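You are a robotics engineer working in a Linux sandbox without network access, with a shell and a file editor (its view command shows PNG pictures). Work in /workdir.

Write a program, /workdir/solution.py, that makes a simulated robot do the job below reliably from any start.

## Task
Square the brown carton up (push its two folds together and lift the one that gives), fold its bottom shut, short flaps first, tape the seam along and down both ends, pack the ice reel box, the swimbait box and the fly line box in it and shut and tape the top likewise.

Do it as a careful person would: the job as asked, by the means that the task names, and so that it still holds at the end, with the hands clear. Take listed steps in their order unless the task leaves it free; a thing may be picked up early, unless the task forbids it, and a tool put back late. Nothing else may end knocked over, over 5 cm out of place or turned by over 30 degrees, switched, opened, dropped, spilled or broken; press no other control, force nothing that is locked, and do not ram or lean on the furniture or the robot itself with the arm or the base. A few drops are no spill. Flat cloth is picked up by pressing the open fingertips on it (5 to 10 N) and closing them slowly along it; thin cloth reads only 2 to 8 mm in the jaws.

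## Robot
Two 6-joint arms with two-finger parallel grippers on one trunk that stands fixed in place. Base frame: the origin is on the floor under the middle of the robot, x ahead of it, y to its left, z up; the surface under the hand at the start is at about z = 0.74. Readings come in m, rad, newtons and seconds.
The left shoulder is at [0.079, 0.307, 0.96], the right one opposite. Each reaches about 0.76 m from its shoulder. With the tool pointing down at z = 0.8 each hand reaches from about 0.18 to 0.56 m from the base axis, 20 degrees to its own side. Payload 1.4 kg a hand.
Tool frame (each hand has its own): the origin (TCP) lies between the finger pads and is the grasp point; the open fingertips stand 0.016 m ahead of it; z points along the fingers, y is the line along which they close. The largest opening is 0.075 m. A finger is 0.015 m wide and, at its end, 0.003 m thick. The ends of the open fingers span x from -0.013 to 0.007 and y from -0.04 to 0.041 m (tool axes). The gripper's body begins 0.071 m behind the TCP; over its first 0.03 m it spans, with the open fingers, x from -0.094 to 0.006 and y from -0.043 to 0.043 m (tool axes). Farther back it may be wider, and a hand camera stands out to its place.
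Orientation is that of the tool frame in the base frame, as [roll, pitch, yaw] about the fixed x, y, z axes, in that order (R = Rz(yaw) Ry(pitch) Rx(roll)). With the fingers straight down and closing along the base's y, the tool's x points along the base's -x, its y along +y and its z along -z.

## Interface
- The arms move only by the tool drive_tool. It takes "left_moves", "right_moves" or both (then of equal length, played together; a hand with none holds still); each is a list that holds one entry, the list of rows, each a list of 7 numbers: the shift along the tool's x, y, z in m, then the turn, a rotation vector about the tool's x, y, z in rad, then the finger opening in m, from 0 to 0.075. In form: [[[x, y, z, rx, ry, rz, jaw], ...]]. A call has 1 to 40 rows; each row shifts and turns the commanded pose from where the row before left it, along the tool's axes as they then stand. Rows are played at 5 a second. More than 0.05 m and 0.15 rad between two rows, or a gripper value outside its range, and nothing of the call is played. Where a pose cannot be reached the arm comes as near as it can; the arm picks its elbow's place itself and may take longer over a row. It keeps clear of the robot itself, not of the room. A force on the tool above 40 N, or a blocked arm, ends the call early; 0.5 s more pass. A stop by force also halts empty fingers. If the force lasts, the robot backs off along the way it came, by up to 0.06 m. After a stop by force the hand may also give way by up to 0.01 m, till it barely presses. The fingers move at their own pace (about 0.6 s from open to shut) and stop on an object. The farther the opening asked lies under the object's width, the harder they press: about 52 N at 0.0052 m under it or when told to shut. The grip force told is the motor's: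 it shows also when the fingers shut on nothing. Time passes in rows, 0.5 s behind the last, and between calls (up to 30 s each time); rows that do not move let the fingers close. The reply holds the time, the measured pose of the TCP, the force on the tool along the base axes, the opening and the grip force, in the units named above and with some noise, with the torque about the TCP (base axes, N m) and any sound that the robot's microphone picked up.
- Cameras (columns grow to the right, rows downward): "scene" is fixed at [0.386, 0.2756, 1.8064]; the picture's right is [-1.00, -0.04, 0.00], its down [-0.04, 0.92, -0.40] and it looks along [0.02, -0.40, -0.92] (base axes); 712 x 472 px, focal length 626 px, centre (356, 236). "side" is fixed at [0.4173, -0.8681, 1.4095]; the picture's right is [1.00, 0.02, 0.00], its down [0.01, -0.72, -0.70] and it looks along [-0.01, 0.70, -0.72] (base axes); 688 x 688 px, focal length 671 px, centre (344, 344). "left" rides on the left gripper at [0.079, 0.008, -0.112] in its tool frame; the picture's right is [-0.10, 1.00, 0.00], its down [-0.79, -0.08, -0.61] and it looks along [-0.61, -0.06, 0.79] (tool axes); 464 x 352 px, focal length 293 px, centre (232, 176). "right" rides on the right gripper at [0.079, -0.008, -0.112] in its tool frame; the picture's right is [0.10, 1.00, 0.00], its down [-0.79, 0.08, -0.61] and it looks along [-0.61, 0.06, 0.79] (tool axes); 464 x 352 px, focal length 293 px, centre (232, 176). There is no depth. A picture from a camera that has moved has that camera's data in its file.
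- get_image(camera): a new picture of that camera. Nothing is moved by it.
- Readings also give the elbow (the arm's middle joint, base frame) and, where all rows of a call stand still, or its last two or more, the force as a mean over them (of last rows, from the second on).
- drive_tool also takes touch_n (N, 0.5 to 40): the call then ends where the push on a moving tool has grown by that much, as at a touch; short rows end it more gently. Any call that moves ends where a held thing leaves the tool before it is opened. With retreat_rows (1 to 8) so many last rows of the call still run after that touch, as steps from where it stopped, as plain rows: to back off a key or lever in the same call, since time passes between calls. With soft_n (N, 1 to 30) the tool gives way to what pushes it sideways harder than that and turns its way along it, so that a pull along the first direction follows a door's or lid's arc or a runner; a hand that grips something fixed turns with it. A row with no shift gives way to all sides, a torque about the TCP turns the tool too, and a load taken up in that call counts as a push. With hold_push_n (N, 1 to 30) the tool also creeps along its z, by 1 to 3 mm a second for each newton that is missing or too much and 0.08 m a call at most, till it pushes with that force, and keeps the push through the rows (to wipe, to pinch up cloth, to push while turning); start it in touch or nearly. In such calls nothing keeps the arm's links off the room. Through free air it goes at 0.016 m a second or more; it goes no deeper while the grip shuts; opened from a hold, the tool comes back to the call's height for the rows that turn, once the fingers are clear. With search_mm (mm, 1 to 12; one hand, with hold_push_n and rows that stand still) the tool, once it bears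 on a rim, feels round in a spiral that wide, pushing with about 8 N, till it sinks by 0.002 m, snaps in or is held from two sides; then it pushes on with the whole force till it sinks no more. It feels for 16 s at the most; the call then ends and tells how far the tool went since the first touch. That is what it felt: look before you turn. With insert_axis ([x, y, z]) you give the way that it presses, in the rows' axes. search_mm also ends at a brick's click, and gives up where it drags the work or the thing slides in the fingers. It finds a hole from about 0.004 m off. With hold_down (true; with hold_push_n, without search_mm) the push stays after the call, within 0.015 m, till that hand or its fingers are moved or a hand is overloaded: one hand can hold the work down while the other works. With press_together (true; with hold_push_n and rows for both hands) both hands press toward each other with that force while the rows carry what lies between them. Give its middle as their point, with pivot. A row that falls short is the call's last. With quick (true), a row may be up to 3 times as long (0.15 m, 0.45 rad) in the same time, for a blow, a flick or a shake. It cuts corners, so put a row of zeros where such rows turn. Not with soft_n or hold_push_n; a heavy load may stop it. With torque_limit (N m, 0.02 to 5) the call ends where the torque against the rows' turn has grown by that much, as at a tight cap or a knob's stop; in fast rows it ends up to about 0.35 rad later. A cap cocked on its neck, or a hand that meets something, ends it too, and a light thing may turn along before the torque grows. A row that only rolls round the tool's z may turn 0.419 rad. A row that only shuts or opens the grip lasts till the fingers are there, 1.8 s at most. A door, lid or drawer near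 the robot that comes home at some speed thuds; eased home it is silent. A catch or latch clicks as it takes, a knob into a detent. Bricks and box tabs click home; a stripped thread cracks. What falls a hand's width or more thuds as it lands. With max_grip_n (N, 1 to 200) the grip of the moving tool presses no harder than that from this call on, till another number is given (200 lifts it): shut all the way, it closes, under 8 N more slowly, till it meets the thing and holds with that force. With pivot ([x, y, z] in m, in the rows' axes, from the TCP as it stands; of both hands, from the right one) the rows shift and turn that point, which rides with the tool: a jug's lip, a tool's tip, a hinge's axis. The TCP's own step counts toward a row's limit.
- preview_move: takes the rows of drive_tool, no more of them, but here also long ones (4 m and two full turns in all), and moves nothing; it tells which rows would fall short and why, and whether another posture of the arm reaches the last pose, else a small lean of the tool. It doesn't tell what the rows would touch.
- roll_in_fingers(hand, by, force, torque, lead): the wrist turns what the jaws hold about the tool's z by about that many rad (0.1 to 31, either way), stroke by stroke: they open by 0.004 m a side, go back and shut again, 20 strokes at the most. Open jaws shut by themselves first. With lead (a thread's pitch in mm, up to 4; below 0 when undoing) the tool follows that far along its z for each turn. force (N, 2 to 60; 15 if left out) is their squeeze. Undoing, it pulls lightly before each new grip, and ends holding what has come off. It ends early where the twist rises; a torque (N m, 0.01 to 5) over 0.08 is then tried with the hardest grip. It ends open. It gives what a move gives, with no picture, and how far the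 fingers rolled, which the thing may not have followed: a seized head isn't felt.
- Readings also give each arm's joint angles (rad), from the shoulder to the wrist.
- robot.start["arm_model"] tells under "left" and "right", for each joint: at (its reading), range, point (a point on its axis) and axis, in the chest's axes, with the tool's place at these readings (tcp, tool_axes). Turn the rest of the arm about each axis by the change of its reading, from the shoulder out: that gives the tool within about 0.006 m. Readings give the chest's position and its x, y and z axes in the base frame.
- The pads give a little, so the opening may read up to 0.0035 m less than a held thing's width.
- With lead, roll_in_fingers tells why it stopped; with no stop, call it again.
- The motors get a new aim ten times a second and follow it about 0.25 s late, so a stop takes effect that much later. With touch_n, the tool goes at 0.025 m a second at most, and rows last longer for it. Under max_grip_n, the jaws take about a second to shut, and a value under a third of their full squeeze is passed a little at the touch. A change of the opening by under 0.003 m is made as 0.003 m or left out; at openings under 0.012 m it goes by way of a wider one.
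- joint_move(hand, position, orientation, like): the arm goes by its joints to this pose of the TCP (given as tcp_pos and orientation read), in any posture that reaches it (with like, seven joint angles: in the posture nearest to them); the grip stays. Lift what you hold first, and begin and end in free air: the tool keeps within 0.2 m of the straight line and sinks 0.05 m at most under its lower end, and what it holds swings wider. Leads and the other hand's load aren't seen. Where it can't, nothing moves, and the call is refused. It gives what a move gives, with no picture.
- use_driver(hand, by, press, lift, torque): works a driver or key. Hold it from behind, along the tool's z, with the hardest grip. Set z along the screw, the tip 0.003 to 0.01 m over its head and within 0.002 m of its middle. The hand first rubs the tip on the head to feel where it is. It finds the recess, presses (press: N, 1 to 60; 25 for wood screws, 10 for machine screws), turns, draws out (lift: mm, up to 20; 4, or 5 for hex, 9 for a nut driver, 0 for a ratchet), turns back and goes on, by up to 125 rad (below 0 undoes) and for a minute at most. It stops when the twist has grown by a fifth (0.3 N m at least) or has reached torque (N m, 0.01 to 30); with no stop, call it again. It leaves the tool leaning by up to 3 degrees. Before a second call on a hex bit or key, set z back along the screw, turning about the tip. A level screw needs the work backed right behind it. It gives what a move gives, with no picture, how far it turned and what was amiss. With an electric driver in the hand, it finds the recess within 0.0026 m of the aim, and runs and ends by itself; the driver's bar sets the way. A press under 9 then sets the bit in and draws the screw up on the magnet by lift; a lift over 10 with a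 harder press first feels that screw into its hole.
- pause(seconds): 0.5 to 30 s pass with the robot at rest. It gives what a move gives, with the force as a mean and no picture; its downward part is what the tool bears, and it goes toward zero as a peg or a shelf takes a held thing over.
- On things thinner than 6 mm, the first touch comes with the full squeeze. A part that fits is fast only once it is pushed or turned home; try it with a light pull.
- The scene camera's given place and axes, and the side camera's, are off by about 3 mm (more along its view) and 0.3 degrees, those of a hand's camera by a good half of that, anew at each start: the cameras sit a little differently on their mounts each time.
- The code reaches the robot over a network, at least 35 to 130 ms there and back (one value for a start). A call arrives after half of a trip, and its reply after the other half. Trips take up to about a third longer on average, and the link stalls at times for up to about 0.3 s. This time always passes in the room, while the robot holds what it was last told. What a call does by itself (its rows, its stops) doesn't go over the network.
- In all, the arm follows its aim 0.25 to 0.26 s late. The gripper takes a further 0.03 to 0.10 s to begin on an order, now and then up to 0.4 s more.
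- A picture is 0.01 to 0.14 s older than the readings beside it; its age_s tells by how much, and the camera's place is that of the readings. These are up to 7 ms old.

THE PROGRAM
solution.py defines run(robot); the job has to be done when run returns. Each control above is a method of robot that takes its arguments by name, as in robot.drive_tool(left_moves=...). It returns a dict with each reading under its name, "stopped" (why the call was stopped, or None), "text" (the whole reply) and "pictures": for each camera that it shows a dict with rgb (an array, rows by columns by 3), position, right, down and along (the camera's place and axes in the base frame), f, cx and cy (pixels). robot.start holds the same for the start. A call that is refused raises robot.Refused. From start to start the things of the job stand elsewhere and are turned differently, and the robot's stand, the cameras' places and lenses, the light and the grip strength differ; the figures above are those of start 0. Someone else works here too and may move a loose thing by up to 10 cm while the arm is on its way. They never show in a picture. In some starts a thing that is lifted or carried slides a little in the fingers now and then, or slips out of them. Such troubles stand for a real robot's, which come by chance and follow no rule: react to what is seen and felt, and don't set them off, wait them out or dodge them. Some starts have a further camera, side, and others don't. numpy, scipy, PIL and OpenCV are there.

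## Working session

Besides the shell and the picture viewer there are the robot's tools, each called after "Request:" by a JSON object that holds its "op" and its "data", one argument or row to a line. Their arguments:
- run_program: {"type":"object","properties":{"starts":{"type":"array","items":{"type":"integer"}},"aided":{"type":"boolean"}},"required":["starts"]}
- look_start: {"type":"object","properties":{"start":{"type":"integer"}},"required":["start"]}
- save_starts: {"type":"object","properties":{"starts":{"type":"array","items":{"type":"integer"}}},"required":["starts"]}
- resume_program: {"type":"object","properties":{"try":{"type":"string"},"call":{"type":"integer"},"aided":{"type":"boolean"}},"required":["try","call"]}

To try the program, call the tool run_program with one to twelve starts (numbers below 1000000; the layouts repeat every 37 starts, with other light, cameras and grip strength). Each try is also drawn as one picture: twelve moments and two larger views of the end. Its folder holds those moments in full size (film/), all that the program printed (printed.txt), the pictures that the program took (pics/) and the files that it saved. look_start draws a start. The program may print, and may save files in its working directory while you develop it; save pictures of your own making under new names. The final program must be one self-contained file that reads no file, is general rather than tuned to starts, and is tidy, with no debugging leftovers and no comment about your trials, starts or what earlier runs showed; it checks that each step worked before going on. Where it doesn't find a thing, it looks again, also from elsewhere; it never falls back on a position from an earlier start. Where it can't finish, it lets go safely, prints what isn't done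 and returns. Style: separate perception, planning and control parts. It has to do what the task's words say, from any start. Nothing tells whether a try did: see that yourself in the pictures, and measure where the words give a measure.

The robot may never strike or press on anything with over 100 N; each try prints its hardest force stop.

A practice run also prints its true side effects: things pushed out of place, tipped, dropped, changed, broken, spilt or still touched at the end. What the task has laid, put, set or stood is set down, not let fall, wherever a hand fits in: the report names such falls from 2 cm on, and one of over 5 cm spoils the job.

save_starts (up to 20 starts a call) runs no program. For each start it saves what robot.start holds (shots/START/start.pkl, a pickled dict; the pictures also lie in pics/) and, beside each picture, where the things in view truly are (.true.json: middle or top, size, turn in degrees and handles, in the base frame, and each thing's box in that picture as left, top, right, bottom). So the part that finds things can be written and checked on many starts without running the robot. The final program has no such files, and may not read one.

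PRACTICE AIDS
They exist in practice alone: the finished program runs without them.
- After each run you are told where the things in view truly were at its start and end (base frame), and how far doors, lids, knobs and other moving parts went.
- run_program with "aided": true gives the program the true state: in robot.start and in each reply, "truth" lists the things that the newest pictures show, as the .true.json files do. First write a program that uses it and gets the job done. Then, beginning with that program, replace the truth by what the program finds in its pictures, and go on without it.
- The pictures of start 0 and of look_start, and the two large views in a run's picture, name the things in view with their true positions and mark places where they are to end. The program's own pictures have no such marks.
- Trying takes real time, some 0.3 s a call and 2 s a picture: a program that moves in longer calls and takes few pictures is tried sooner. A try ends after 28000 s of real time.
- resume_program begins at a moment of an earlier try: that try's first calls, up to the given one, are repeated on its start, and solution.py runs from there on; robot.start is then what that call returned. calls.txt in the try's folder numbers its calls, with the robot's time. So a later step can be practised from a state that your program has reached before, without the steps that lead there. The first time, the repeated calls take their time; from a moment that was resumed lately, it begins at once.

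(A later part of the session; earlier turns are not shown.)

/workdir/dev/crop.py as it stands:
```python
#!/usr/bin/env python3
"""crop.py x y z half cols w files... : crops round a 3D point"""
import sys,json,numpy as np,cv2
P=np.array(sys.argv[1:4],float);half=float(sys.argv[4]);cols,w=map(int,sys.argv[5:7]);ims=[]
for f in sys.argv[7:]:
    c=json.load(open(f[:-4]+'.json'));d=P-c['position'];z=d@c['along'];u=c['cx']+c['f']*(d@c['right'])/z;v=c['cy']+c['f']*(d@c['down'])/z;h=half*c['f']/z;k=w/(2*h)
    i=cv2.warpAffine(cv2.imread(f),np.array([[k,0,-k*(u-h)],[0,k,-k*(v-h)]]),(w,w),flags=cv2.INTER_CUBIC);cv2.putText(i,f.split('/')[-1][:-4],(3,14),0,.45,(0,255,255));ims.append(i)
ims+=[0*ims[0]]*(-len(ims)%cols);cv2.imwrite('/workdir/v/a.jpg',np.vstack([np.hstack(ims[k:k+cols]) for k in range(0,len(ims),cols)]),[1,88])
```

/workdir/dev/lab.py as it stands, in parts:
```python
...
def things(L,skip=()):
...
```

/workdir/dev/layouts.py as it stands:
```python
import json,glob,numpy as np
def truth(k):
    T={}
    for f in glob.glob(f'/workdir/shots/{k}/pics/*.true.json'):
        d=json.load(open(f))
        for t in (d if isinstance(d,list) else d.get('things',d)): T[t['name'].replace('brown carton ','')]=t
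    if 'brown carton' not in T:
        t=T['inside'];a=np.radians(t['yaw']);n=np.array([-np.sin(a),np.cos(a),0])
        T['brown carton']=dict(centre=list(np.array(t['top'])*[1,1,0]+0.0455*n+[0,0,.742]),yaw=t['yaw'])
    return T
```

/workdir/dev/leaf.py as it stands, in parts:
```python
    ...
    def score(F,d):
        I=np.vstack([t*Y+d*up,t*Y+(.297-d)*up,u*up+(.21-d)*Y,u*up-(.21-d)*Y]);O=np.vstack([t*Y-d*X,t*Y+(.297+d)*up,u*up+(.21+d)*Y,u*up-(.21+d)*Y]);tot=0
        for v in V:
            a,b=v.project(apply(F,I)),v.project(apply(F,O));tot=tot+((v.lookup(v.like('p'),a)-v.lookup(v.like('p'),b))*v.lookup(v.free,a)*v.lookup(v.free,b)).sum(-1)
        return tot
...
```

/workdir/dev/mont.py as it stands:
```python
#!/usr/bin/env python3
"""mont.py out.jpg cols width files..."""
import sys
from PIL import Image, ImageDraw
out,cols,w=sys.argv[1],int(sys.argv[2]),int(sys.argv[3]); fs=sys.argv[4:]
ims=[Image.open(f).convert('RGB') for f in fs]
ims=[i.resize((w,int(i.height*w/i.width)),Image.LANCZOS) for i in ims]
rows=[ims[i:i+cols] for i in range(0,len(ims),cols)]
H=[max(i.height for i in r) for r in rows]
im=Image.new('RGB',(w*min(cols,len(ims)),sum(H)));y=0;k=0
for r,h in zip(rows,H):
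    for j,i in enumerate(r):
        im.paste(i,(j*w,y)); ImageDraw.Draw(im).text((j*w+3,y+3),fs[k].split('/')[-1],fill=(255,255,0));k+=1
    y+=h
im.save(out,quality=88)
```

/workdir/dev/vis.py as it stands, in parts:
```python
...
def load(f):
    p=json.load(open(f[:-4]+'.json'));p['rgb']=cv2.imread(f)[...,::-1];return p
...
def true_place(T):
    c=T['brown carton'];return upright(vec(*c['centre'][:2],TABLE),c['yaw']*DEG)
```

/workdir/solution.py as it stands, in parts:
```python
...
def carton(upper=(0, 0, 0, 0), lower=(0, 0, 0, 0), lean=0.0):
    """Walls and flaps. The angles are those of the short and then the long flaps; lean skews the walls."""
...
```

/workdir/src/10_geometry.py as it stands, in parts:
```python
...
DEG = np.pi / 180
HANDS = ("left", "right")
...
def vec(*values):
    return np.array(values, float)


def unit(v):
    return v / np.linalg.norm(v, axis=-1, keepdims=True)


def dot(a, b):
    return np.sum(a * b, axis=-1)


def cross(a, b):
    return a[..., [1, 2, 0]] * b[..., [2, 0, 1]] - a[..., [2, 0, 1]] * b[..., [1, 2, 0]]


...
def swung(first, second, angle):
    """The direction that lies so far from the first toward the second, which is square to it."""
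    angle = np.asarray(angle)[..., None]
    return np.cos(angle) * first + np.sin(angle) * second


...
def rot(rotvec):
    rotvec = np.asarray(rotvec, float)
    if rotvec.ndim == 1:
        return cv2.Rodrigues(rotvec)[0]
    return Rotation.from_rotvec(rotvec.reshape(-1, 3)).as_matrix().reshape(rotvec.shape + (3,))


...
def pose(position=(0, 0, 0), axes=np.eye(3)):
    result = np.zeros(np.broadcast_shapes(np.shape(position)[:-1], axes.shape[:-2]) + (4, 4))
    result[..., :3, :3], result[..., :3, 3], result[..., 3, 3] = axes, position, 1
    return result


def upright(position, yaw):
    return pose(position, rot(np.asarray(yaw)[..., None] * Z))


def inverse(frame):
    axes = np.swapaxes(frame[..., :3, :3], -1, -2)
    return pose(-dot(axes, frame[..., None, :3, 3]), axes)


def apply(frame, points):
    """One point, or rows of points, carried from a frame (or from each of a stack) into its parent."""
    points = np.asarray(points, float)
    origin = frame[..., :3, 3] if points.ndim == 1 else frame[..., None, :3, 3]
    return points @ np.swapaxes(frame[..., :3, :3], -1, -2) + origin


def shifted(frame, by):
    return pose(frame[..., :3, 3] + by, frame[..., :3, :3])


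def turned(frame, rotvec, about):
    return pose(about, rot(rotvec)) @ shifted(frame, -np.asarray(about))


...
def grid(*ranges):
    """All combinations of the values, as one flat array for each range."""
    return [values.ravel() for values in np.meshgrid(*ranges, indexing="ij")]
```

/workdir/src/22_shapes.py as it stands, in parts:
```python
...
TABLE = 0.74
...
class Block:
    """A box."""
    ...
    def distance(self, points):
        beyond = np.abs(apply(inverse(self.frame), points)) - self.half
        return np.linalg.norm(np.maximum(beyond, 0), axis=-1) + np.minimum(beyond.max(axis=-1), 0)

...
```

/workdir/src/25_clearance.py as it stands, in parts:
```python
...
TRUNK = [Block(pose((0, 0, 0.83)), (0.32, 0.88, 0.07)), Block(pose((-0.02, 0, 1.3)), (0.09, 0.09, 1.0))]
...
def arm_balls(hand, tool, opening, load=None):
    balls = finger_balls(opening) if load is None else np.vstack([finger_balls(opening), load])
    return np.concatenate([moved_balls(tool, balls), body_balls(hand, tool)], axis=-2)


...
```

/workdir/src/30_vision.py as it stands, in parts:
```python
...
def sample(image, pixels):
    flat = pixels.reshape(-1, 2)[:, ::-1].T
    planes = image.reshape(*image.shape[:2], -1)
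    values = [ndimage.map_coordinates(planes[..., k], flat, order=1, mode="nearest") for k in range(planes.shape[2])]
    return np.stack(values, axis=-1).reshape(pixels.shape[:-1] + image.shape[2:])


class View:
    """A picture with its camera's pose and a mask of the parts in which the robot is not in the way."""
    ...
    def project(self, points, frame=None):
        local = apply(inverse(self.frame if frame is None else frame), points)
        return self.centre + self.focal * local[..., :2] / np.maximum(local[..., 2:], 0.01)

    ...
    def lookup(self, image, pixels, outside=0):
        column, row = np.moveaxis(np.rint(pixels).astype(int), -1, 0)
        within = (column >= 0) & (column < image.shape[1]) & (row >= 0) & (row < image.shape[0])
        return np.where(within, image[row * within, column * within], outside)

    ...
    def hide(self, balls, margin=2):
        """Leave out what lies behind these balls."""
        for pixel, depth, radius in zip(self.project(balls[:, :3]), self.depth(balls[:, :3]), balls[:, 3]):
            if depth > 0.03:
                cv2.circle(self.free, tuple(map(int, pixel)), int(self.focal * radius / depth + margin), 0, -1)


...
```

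View /workdir/v/a.jpg

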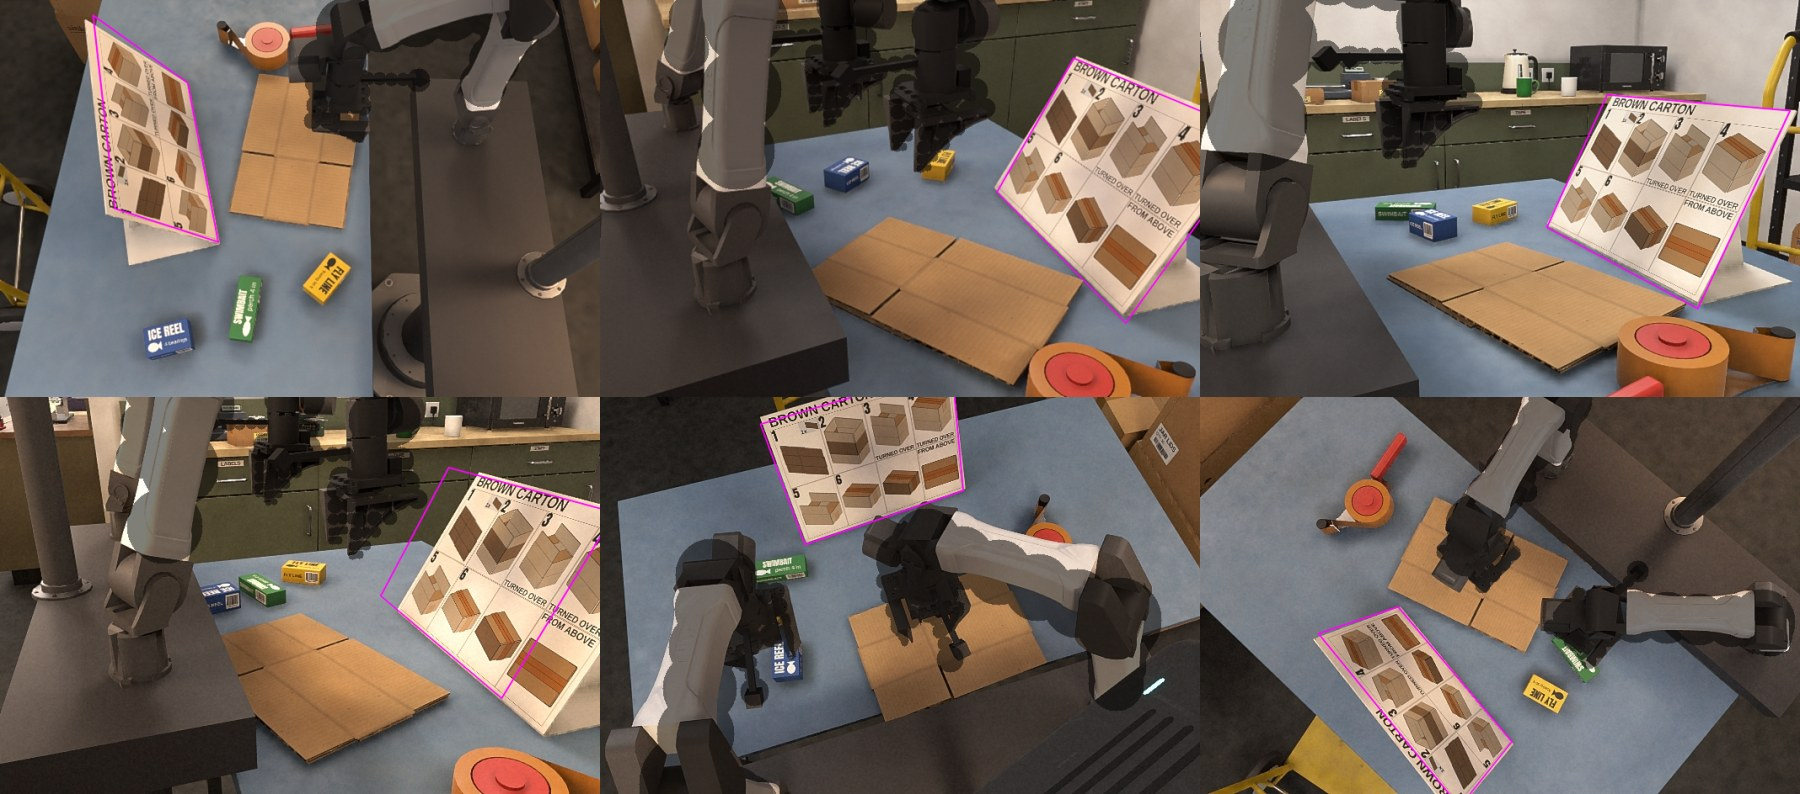

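```bash
cd /workdir
cat > dev/st5.py <<'EOF'
import sys,pickle;sys.path[:0]=['/workdir','/workdir/dev']
import st4;from st4 import *
LF=pickle.load(open('/workdir/dev/leaf.pkl','rb'));T0=list(TRUNK)
up=unit(vec(.125,0,.265))
def board(k): x,y,a=LF[k];return Block(upright(vec(x,y,TABLE),a)@pose(up*.15+.03*cross(Y,up)*np.sign(cross(Y,up)[0]),np.c_[up,Y,cross(up,Y)]),(.3,.44,.06))
top=float(sys.argv[1])
for k in(13,31,2,7,4,0,18):
    B=board(k);st4.TRUNK[:]=T0+[B];res=[]
    for x,y,p in zip(*grid(np.arange(.36,.48,.02),np.arange(-.26,.03,.04),np.arange(-100,-10,10.))):
        S=upright(vec(x,y,top),p*DEG);d=B.distance(apply(S,np.array([(a*.114,b*.079,TABLE-top) for a in(-1,0,1) for b in(-1,1)]))).min()
        if d<.025 or (d>.07 and x<.42):continue
        res.append((score(x,y,p,top),x,y,p,d))
    res.sort(key=lambda r:-r[0][0]);print(k,np.round(LF[k],2))
    for r in res[:3]:print('   ',np.round(r[1:],3),np.round(r[0][:7],2),r[0][7:],flush=True)
EOF
export OMP_NUM_THREADS=1; (python3 dev/st5.py .916 > /tmp/a.txt) & python3 dev/st5.py .845 > /tmp/b.txt; wait; cat /tmp/a.txt /tmp/b.txt
```

```text
13 [ 0.55 -0.11 -0.02]
    [  0.44   -0.1   -90.      0.033] [  0.31   0.4    0.31   0.   -10.     0.36   0.4 ] ((0, -0.05), array([ 25.,  80., 225.]))
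    [  0.42   -0.1   -90.      0.053] [  0.3    0.34   0.3    0.   -10.     0.32   0.43] ((0, -0.05), array([ 25.,  80., 225.]))
    [  0.44   -0.14  -90.      0.032] [0.3  0.39 0.3  0.   5.   0.38 0.36] ((0, -0.05), array([ 25.,  60., 225.]))
31 [ 0.56 -0.15 -0.12]
    [  0.44   -0.1   -90.      0.036] [  0.31   0.4    0.31   0.   -10.     0.36   0.4 ] ((0, -0.05), array([ 25.,  80., 225.]))
    [  0.42   -0.1   -90.      0.056] [  0.3    0.34   0.3    0.   -10.     0.32   0.43] ((0, -0.05), array([ 25.,  80., 225.]))
    [  0.44   -0.14  -90.      0.032] [0.3  0.39 0.3  0.   5.   0.38 0.36] ((0, -0.05), array([ 25.,  60., 225.]))
2 [ 0.59 -0.23 -0.14]
    [  0.44   -0.14  -40.      0.025] [  0.4    0.4    0.4   15.   -40.     0.46   0.43] ((0, 0.05), array([ 70., 300., 225.]))
    [  0.42    0.02  -20.      0.097] [  0.4    0.56   0.4    0.   -40.     0.4    0.49] ((0, 0.05), array([ 55., 280.,  90.]))
    [  0.44    0.02  -20.      0.084] [  0.38   0.38   0.4    0.   -40.     0.4    0.47] ((0.08, 0.05), array([ 70., 300., 225.]))
7 [ 0.6  -0.23  0.17]
    [  0.42  -0.22 -40.     0.04] [  0.37   0.42   0.37  30.   -40.     0.37   0.51] ((0, 0.05), array([ 70., 300., 225.]))
    [  0.4    -0.22  -50.      0.068] [  0.35   0.52   0.35  15.   -40.     0.38   0.38] ((0, 0.05), array([ 70., 300., 270.]))
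    [  0.42   -0.14  -40.      0.026] [  0.33   0.59   0.33  15.   -40.     0.33   0.44] ((0, 0.05), array([ 70., 300., 225.]))
4 [ 0.63 -0.24  0.35]
    [  0.44   -0.18  -40.      0.031] [  0.43   0.51   0.43  30.   -40.     0.5    0.47] ((0, 0.05), array([ 70., 300., 225.]))
    [  0.42   -0.22  -40.      0.064] [  0.37   0.42   0.37  30.   -40.     0.37   0.51] ((0, 0.05), array([ 70., 300., 225.]))
    [  0.44   -0.22  -40.      0.045] [  0.35   0.35   0.35  30.   -40.     0.47   0.37] ((0, 0.05), array([ 70., 300., 135.]))
0 [ 0.63 -0.28  0.28]
    [  0.44   -0.18  -40.      0.028] [  0.43   0.51   0.43  30.   -40.     0.5    0.47] ((0, 0.05), array([ 70., 300., 225.]))
    [  0.42   -0.22  -40.      0.058] [  0.37   0.42   0.37  30.   -40.     0.37   0.51] ((0, 0.05), array([ 70., 300., 225.]))
    [  0.42   -0.1   -40.      0.025] [  0.37   0.6    0.37   0.   -40.     0.39   0.38] ((0, 0.05), array([ 70., 300., 180.]))
18 [ 0.65 -0.04 -0.14]
    [  0.44  -0.18 -40.     0.05] [  0.43   0.51   0.43  30.   -40.     0.5    0.47] ((0, 0.05), array([ 70., 300., 225.]))
    [  0.46  -0.06 -30.     0.05] [  0.43   0.46   0.43  15.   -40.     0.52   0.44] ((0, 0.05), array([ 70., 300., 225.]))
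    [  0.44   -0.02  -20.      0.083] [  0.41   0.56   0.41  15.   -40.     0.41   0.6 ] ((0.08, 0.05), array([ 55., 300., 225.]))
13 [ 0.55 -0.11 -0.02]
    [  0.44   -0.06  -90.      0.034] [  0.27   0.28   0.27   0.   -25.     0.31   0.65] ((0, -0.05), array([ 25.,  80., 225.]))
    [   0.42    -0.26  -100.       0.036] [  0.24   0.38   0.24  30.   -40.     0.29   0.35] ((0, -0.05), array([70., 60.,  0.]))
    [  0.44   -0.1   -90.      0.033] [  0.24   0.24   0.3    0.   -10.     0.3    0.59] ((0, -0.05), array([ 25.,  80., 225.]))
31 [ 0.56 -0.15 -0.12]
    [  0.44   -0.06  -90.      0.041] [  0.27   0.28   0.27   0.   -25.     0.31   0.65] ((0, -0.05), array([ 25.,  80., 225.]))
    [   0.42    -0.26  -100.       0.044] [  0.24   0.38   0.24  30.   -40.     0.29   0.35] ((0, -0.05), array([70., 60.,  0.]))
    [  0.44   -0.1   -90.      0.036] [  0.24   0.24   0.3    0.   -10.     0.3    0.59] ((0, -0.05), array([ 25.,  80., 225.]))
2 [ 0.59 -0.23 -0.14]
    [  0.4    -0.22  -50.      0.055] [  0.34   0.38   0.34  30.   -40.     0.35   0.4 ] ((0, 0.05), array([ 70., 300., 270.]))
    [  0.42   -0.22  -50.      0.035] [  0.32   0.37   0.32  30.   -40.     0.35   0.35] ((0, 0.05), array([ 70., 300., 270.]))
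    [  0.46   -0.26  -90.      0.033] [  0.29   0.38   0.29  30.   -40.     0.35   0.3 ] ((0, -0.05), array([70., 80., 45.]))
7 [ 0.6  -0.23  0.17]
    [  0.4    -0.22  -50.      0.068] [  0.34   0.38   0.34  30.   -40.     0.35   0.4 ] ((0, 0.05), array([ 70., 300., 270.]))
    [  0.42   -0.22  -50.      0.048] [  0.32   0.38   0.32  30.   -40.     0.35   0.35] ((0, 0.05), array([ 70., 300., 270.]))
    [  0.42   -0.18  -40.      0.033] [  0.3    0.38   0.3   30.   -40.     0.3    0.49] ((0, 0.05), array([ 70., 300., 225.]))
4 [ 0.63 -0.24  0.35]
    [  0.44   -0.18  -40.      0.031] [  0.35   0.38   0.35  30.   -40.     0.35   0.47] ((0, 0.05), array([ 70., 300., 225.]))
    [  0.42   -0.22  -50.      0.076] [  0.32   0.38   0.32  30.   -40.     0.35   0.35] ((0, 0.05), array([ 70., 300., 270.]))
    [  0.42  -0.18 -40.     0.05] [  0.3    0.38   0.3   30.   -40.     0.3    0.49] ((0, 0.05), array([ 70., 300., 225.]))
0 [ 0.63 -0.28  0.28]
    [  0.44   -0.18  -40.      0.028] [  0.35   0.38   0.35  30.   -40.     0.35   0.47] ((0, 0.05), array([ 70., 300., 225.]))
    [  0.42   -0.22  -50.      0.069] [  0.32   0.38   0.32  30.   -40.     0.35   0.35] ((0, 0.05), array([ 70., 300., 270.]))
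    [  0.42   -0.18  -40.      0.047] [  0.3    0.38   0.3   30.   -40.     0.3    0.49] ((0, 0.05), array([ 70., 300., 225.]))
18 [ 0.65 -0.04 -0.14]
    [  0.44  -0.18 -40.     0.05] [  0.35   0.38   0.35  30.   -40.     0.35   0.47] ((0, 0.05), array([ 70., 300., 225.]))
    [  0.44   -0.14  -40.      0.056] [  0.35   0.38   0.35  30.   -40.     0.35   0.43] ((0, 0.05), array([ 70., 300., 225.]))
    [  0.46   -0.18  -40.      0.031] [  0.35   0.38   0.35  30.   -40.     0.35   0.45] ((0, 0.05), array([ 70., 300., 225.]))
```

```bash
cd /workdir
ls runs/034_start5/pics | tr '\n' ' '; python3 dev/crop.py 0.414 -0.396 0.769 0.18 4 480 shots/20/pics/000_s*.png shots/28/pics/000_s*.png; cp v/a.jpg v/b.jpg;  python3 dev/crop.py 0.364 -0.596 0.769 0.18 4 480 shots/31/pics/000_s*.png shots/7/pics/000_s*.png; python3 dev/mont.py v/a.jpg 1 1600 v/b.jpg v/a.jpg
```

```text
251_side.json 251_side.png 252_side.json 252_side.png 253_scene.json 253_scene.png 258_side.json 258_side.png 263_side.json 263_side.png 264_scene.json 264_scene.png 268_right.json 268_right.png 270_side.json 270_side.png 271_scene.json 271_scene.png 272_right.json 272_right.png 
```

View /workdir/v/a.jpg

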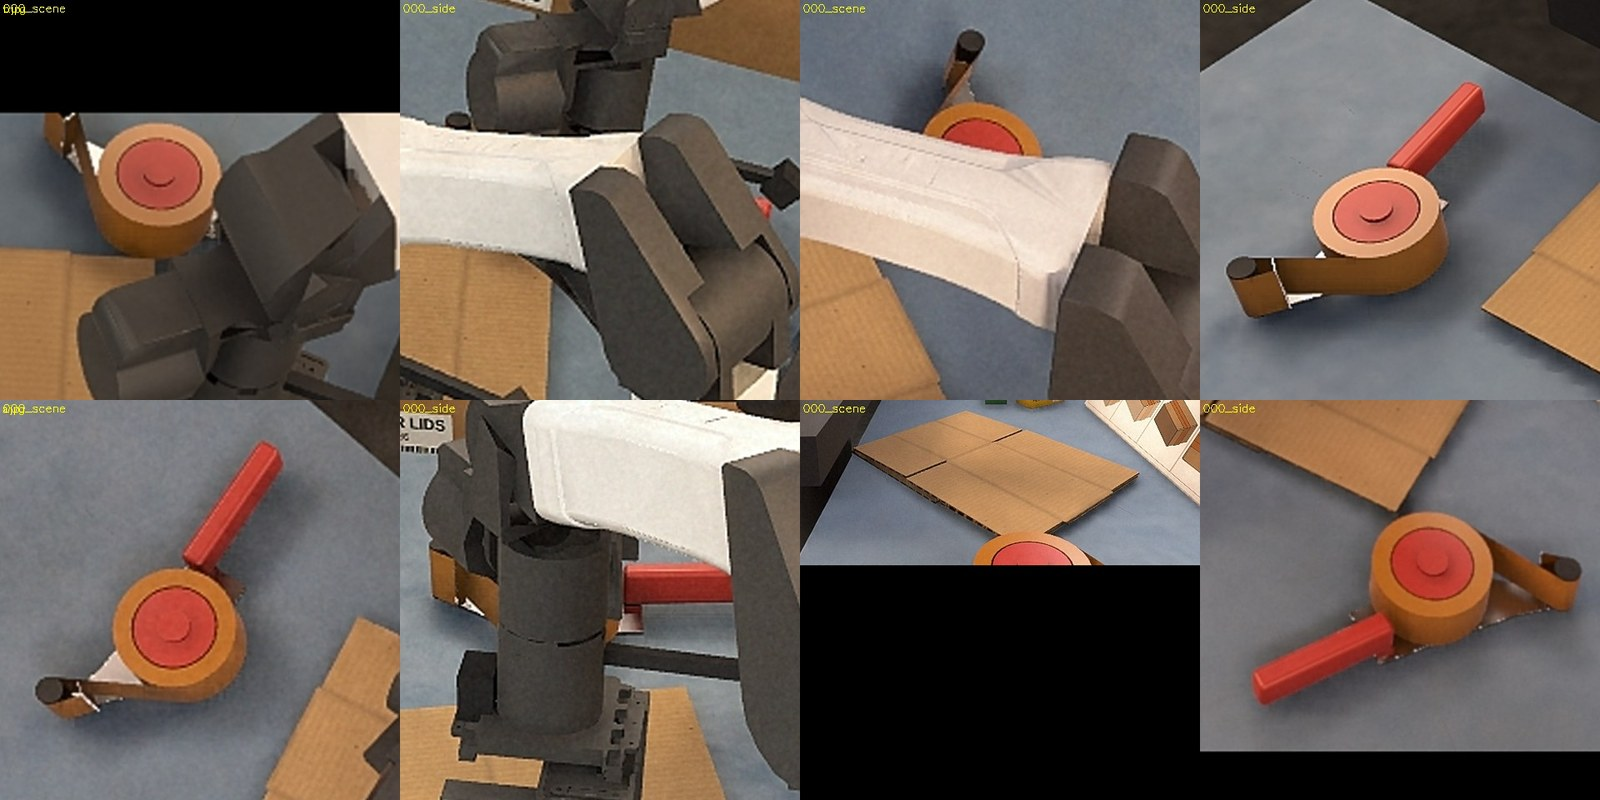

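```bash
cd /workdir; cat > src/22_shapes.py <<'EOF'
# ----------------------------------------------------------------------------------------------
# Shapes of the things. A carton's frame lies amid its walls, x along the seam, z toward the end at work
# ----------------------------------------------------------------------------------------------

TABLE = 0.74
BOARD, FLAP = 0.0035, 0.0764
INSIDE = vec(0.22, 0.15)
SIDES = (X, -X, Y, -Y)
SHORTS, LONGS = (0, 1), (2, 3)
SHUT = np.pi / 2
LID = 0.0524
FLAT = 2 * DEG
ITEMS = {"ice reel box": ("blue", (0.085, 0.056, 0.04)),
         "fly line box": ("yellow", (0.09, 0.052, 0.035)),
         "swimbait box": ("green", (0.125, 0.045, 0.03))}
HANDLE, ROLL, ROLLER = vec(-0.091, -0.017, 0), vec(0.036, 0.0085, 0), vec(0.1415, -0.0505, 0)
ROLLER_RADIUS, GUN_WEIGHT, GUN_WEIGHT_POINT = 0.012, 4.0, vec(0.02, 0, 0)
CORNERS = np.column_stack(grid(*[[-1, 1]] * 3))


class Block:
    """A box."""

    def __init__(self, frame, size):
        self.frame, self.half = frame, np.asarray(size, float) / 2

    def corners(self):
        return apply(self.frame, CORNERS * self.half)

    def local(self, points):
        return (points - self.frame[:3, 3]) @ self.frame[:3, :3]

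    def distance(self, points):
        beyond = np.abs(self.local(points)) - self.half
        outside = np.maximum(beyond, 0)
        return np.sqrt(dot(outside, outside)) + np.minimum(beyond.max(axis=-1), 0)

    def hides(self, eye, points):
        """Whether the box lies between the eye and each point."""
        start, way = self.local(eye), self.local(points) - self.local(eye) + 1e-12
        first, second = (-self.half - start) / way, (self.half - start) / way
        enters, leaves = np.minimum(first, second).max(axis=-1), np.maximum(first, second).min(axis=-1)
        return (enters < leaves) & (enters < 1) & (leaves > 0)

    def balls(self, pitch=0.04):
        """Balls that fill the box."""
        radius = min(self.half.min(), pitch / 2)
        ticks = [np.linspace(radius - h, h - radius, int(np.ceil(2 * (h - radius) / pitch)) + 1) for h in self.half]
        points = np.column_stack(grid(*ticks))
        return np.column_stack([apply(self.frame, points), np.full(len(points), radius)])

    def rim(self, inset, pitch):
        """Points a little within the box's edges."""
        half = np.maximum(self.half - inset, 0)
        points = np.column_stack(grid(*[np.linspace(-h, h, int(np.ceil(2 * h / pitch)) + 1) for h in half]))
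        return apply(self.frame, points[np.isclose(np.abs(points), half).sum(axis=1) >= 2])


def moved(frame, blocks, grown=0.0):
    return [Block(frame @ block.frame, 2 * (block.half + grown)) for block in blocks]


def disc(middle, radius, height, strips=6):
    size = 2 * radius * np.cos(np.pi / 2 / strips), 2 * radius * np.sin(np.pi / 2 / strips), height
    return [Block(upright(middle, np.pi * k / strips), size) for k in range(strips)]


def crease(side):
    """The middle of the upper crease of the wall that faces this way."""
    return side * (np.append(INSIDE, 0) + BOARD) / 2 + Z * (0.0467 if side[0] else 0.0506)


def span(side):
    return INSIDE[1] if side[0] else INSIDE[0]


def wall(side):
    return Block(pose(crease(side) * (1, 1, 0), np.column_stack([Z, cross(side, Z), side])),
                 (2 * crease(side)[2], span(side), BOARD))


def flap(side, angle, end=1):
    """A flap of the upper (1) or lower (-1) end; its x runs out from the crease and its z faces outward."""
    out, face = swung(end * Z, -side, angle), swung(side, end * Z, angle)
    return Block(pose(crease(side) * (1, 1, end) + out * FLAP / 2, np.column_stack([out, cross(face, out), face])),
                 (FLAP, span(side) - 2 * BOARD, BOARD))


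def lying(place, opened):
    """The frame of a carton that lies on a long wall at this place, whose x runs to the fold that lifts."""
    height = BOARD + INSIDE[1] / 2 * np.sin(opened)
    return place @ pose(height * Z + INSIDE[1] / 2 * np.cos(opened) * X, np.column_stack([X, Z, -Y]))


class Thing:
    """Something on the table: coloured parts to know it by, solid blocks to keep clear of, and its pose."""

    def __init__(self, name, parts, solids):
        self.name, self.parts, self.solids = name, parts, solids
        self.frame = None

    def blocks(self, grown=0.0):
        return [] if self.frame is None else moved(self.frame, self.solids, grown)

    def corners(self):
        return np.vstack([block.corners() for block in self.solids])

    def load(self, grip):
        """The thing as balls in the frame of the tool that holds it so."""
        return np.vstack([block.balls(0.03) for block in moved(inverse(grip), self.solids)])

    def resting(self, frames):
        """These poses, raised or lowered onto the table."""
        return shifted(frames, (TABLE - apply(frames, self.corners())[..., 2].min(axis=-1))[..., None] * Z)


class Carton(Thing):
    """Four walls that may lean, with flaps at both ends; their angles are in the order of SIDES."""

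    def __init__(self, lean=FLAT - SHUT, upper=(0, 0, 0, 0), lower=(0, 0, 0, 0), frame=None):
        self.lean, self.upper, self.lower = lean, vec(*upper), vec(*lower)
        hinge = -INSIDE[1] / 2 * Y
        skew = INSIDE[1] * (swung(Y, -X, lean) - Y)
        self.seats = [shifted(turned(pose(), lean * Z, hinge + side * INSIDE[0] / 2), -skew / 2) if side[0]
                      else pose(skew * side[1] / 2) for side in SIDES]
        solids = [moved(seat, [wall(side), flap(side, high), flap(side, low, -1)])
                  for seat, side, high, low in zip(self.seats, SIDES, upper, lower)]
        super().__init__("brown carton", {"card": sum(solids, [])}, sum(solids, []))
        self.frame = frame

    def changed(self, **changes):
        return Carton(**{"lean": self.lean, "upper": self.upper, "lower": self.lower, "frame": self.frame, **changes})

    def folded(self, flaps, angle):
        return self.changed(upper=np.where(np.isin(range(4), flaps), angle, self.upper))

    def seat(self, index):
        """The frame in which one wall and its flaps lie as they would in a square carton."""
        return self.frame @ self.seats[index]

    def without_flap(self, index):
        return [block for k, block in enumerate(self.blocks()) if k != 3 * index + 1]

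    def hull(self):
        low, high = self.corners().min(axis=0), self.corners().max(axis=0)
        return Block(self.frame @ pose((low + high) / 2), high - low)

    def place(self):
        """Where the lower wall of a lying carton is."""
        return self.frame @ inverse(lying(pose(), self.lean + SHUT))

    def stands(self):
        return self.frame[2, 2] > 0.7

    def half_turned(self):
        """The same carton, described with its x and y reversed."""
        order = [1, 0, 3, 2]
        return Carton(self.lean, self.upper[order], self.lower[order], self.frame @ pose(axes=rot(np.pi * Z)))

    def other_end(self):
        """The same carton, described with the other end as the one at work."""
        order = [0, 1, 3, 2]
        return Carton(-self.lean, self.lower[order], self.upper[order], self.frame @ pose(axes=rot(np.pi * X)))


def item(name):
    colour, size = ITEMS[name]
    return Thing(name, {colour: [Block(pose(), size)]}, [Block(pose(), size)])


def tape_gun():
    """Its x runs from the handle to the nose; it lies on its steel plate, with z up."""
    handle = Block(pose(HANDLE), (0.125, 0.022, 0.032))
    nose = Block(pose((0.1215, -0.035, 0)), (0.064, 0.055, 0.058))
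    return Thing("tape gun", {"red": [handle] + disc(ROLL + 0.0225 * Z, 0.0375, 0.003)},
                 [handle, nose] + disc(ROLL, 0.054, 0.058, strips=3))


def leaflet():
    """A board that leans back from its lower edge, with a stand behind it."""
    up = swung(Z, X, 24 * DEG)
    board = Block(pose(0.1475 * up, np.column_stack([up, Y, cross(up, Y)])), (0.295, 0.42, 0.002))
    return Thing("leaflet", {"paper": [board]}, [board, Block(pose((0.145, 0, 0.1)), (0.11, 0.42, 0.2))])


EOF
python3 - <<'EOF'
import sys;sys.path.insert(0,'/workdir/dev')
exec(open('/workdir/src/10_geometry.py').read()+open('/workdir/src/22_shapes.py').read())
np.set_printoptions(precision=4,suppress=True)
c=Carton(lean=-.3,upper=(.1,.2,.3,.4),lower=(.5,.6,.7,.8),frame=upright(vec(.1,.2,.3),.4))
P=lambda c:np.array(sorted(np.vstack([b.corners() for b in c.blocks()]).round(5).tolist()))
print(abs(P(c)-P(c.half_turned())).max(),abs(P(c)-P(c.other_end())).max())
c=Carton(frame=lying(upright(vec(0,0,TABLE),0),FLAT));print(P(c).min(0),P(c).max(0),c.place()[:3,3])
EOF
python3 - <<'EOF'
import sys;sys.path.insert(0,'/workdir/dev')
from vis import *
# colour statistics of the table / paper / card per view
R=[]
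for k in range(37):
    s=pickle.load(open(f'/workdir/shots/{k}/start.pkl','rb'));T=truth(k);pl=true_place(T)
    for n,p in s['pictures'].items():
        v=View(p)
        for h in HANDS:v.hide(arm_balls(h,pose(s[h+'_tcp_pos'],Rotation.from_euler('xyz',s[h+'_orientation']).as_matrix()),.075))
        def med(P):
            px=v.project(P);ok=v.lookup(v.free,px)>0
            if ok.sum()<8:return [np.nan]*3
            c=sample(v.chroma,px[ok]);return [*np.median(c,0),np.median(sample(v.rgb,px[ok]).mean(-1))]
        x,y=grid(np.arange(.3,.6,.02),np.arange(-.5,.35,.02));P=np.c_[x,y,0*x+.74];l=apply(inverse(pl),P);P=P[(abs(l[:,0]-.075)>.22)|(abs(l[:,1])>.16)]
        x,y=grid(np.arange(-.08,.23,.02),np.arange(-.1,.11,.02));R.append(med(P)+med(apply(pl,np.c_[x,y,0*x+.008])))
R=np.array(R);R=R[~np.isnan(R).any(1)];print(np.percentile(R,[0,5,50,95,100],axis=0));print(np.percentile(np.c_[R[:,3:5]-R[:,:2],R[:,5]/R[:,2]],[0,5,50,95,100],axis=0))
EOF
```

```text
0.0 0.0
[-0.1101 -0.127   0.74  ] [0.26   0.127  0.7522] [0.   0.   0.74]
[[ -0.171  -0.142  65.068   0.193  -0.498  98.528]
 [ -0.119   0.005 103.622   0.254  -0.482 112.194]
 [ -0.061   0.044 125.979   0.309  -0.441 133.631]
 [ -0.008   0.09  149.545   0.35   -0.389 156.669]
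 [  0.088   0.118 187.372   0.376  -0.356 189.773]]
[[ 0.212 -0.51   0.775]
 [ 0.344 -0.504  0.93 ]
 [ 0.369 -0.488  1.064]
 [ 0.387 -0.466  1.17 ]
 [ 0.396 -0.305  2.387]]
```

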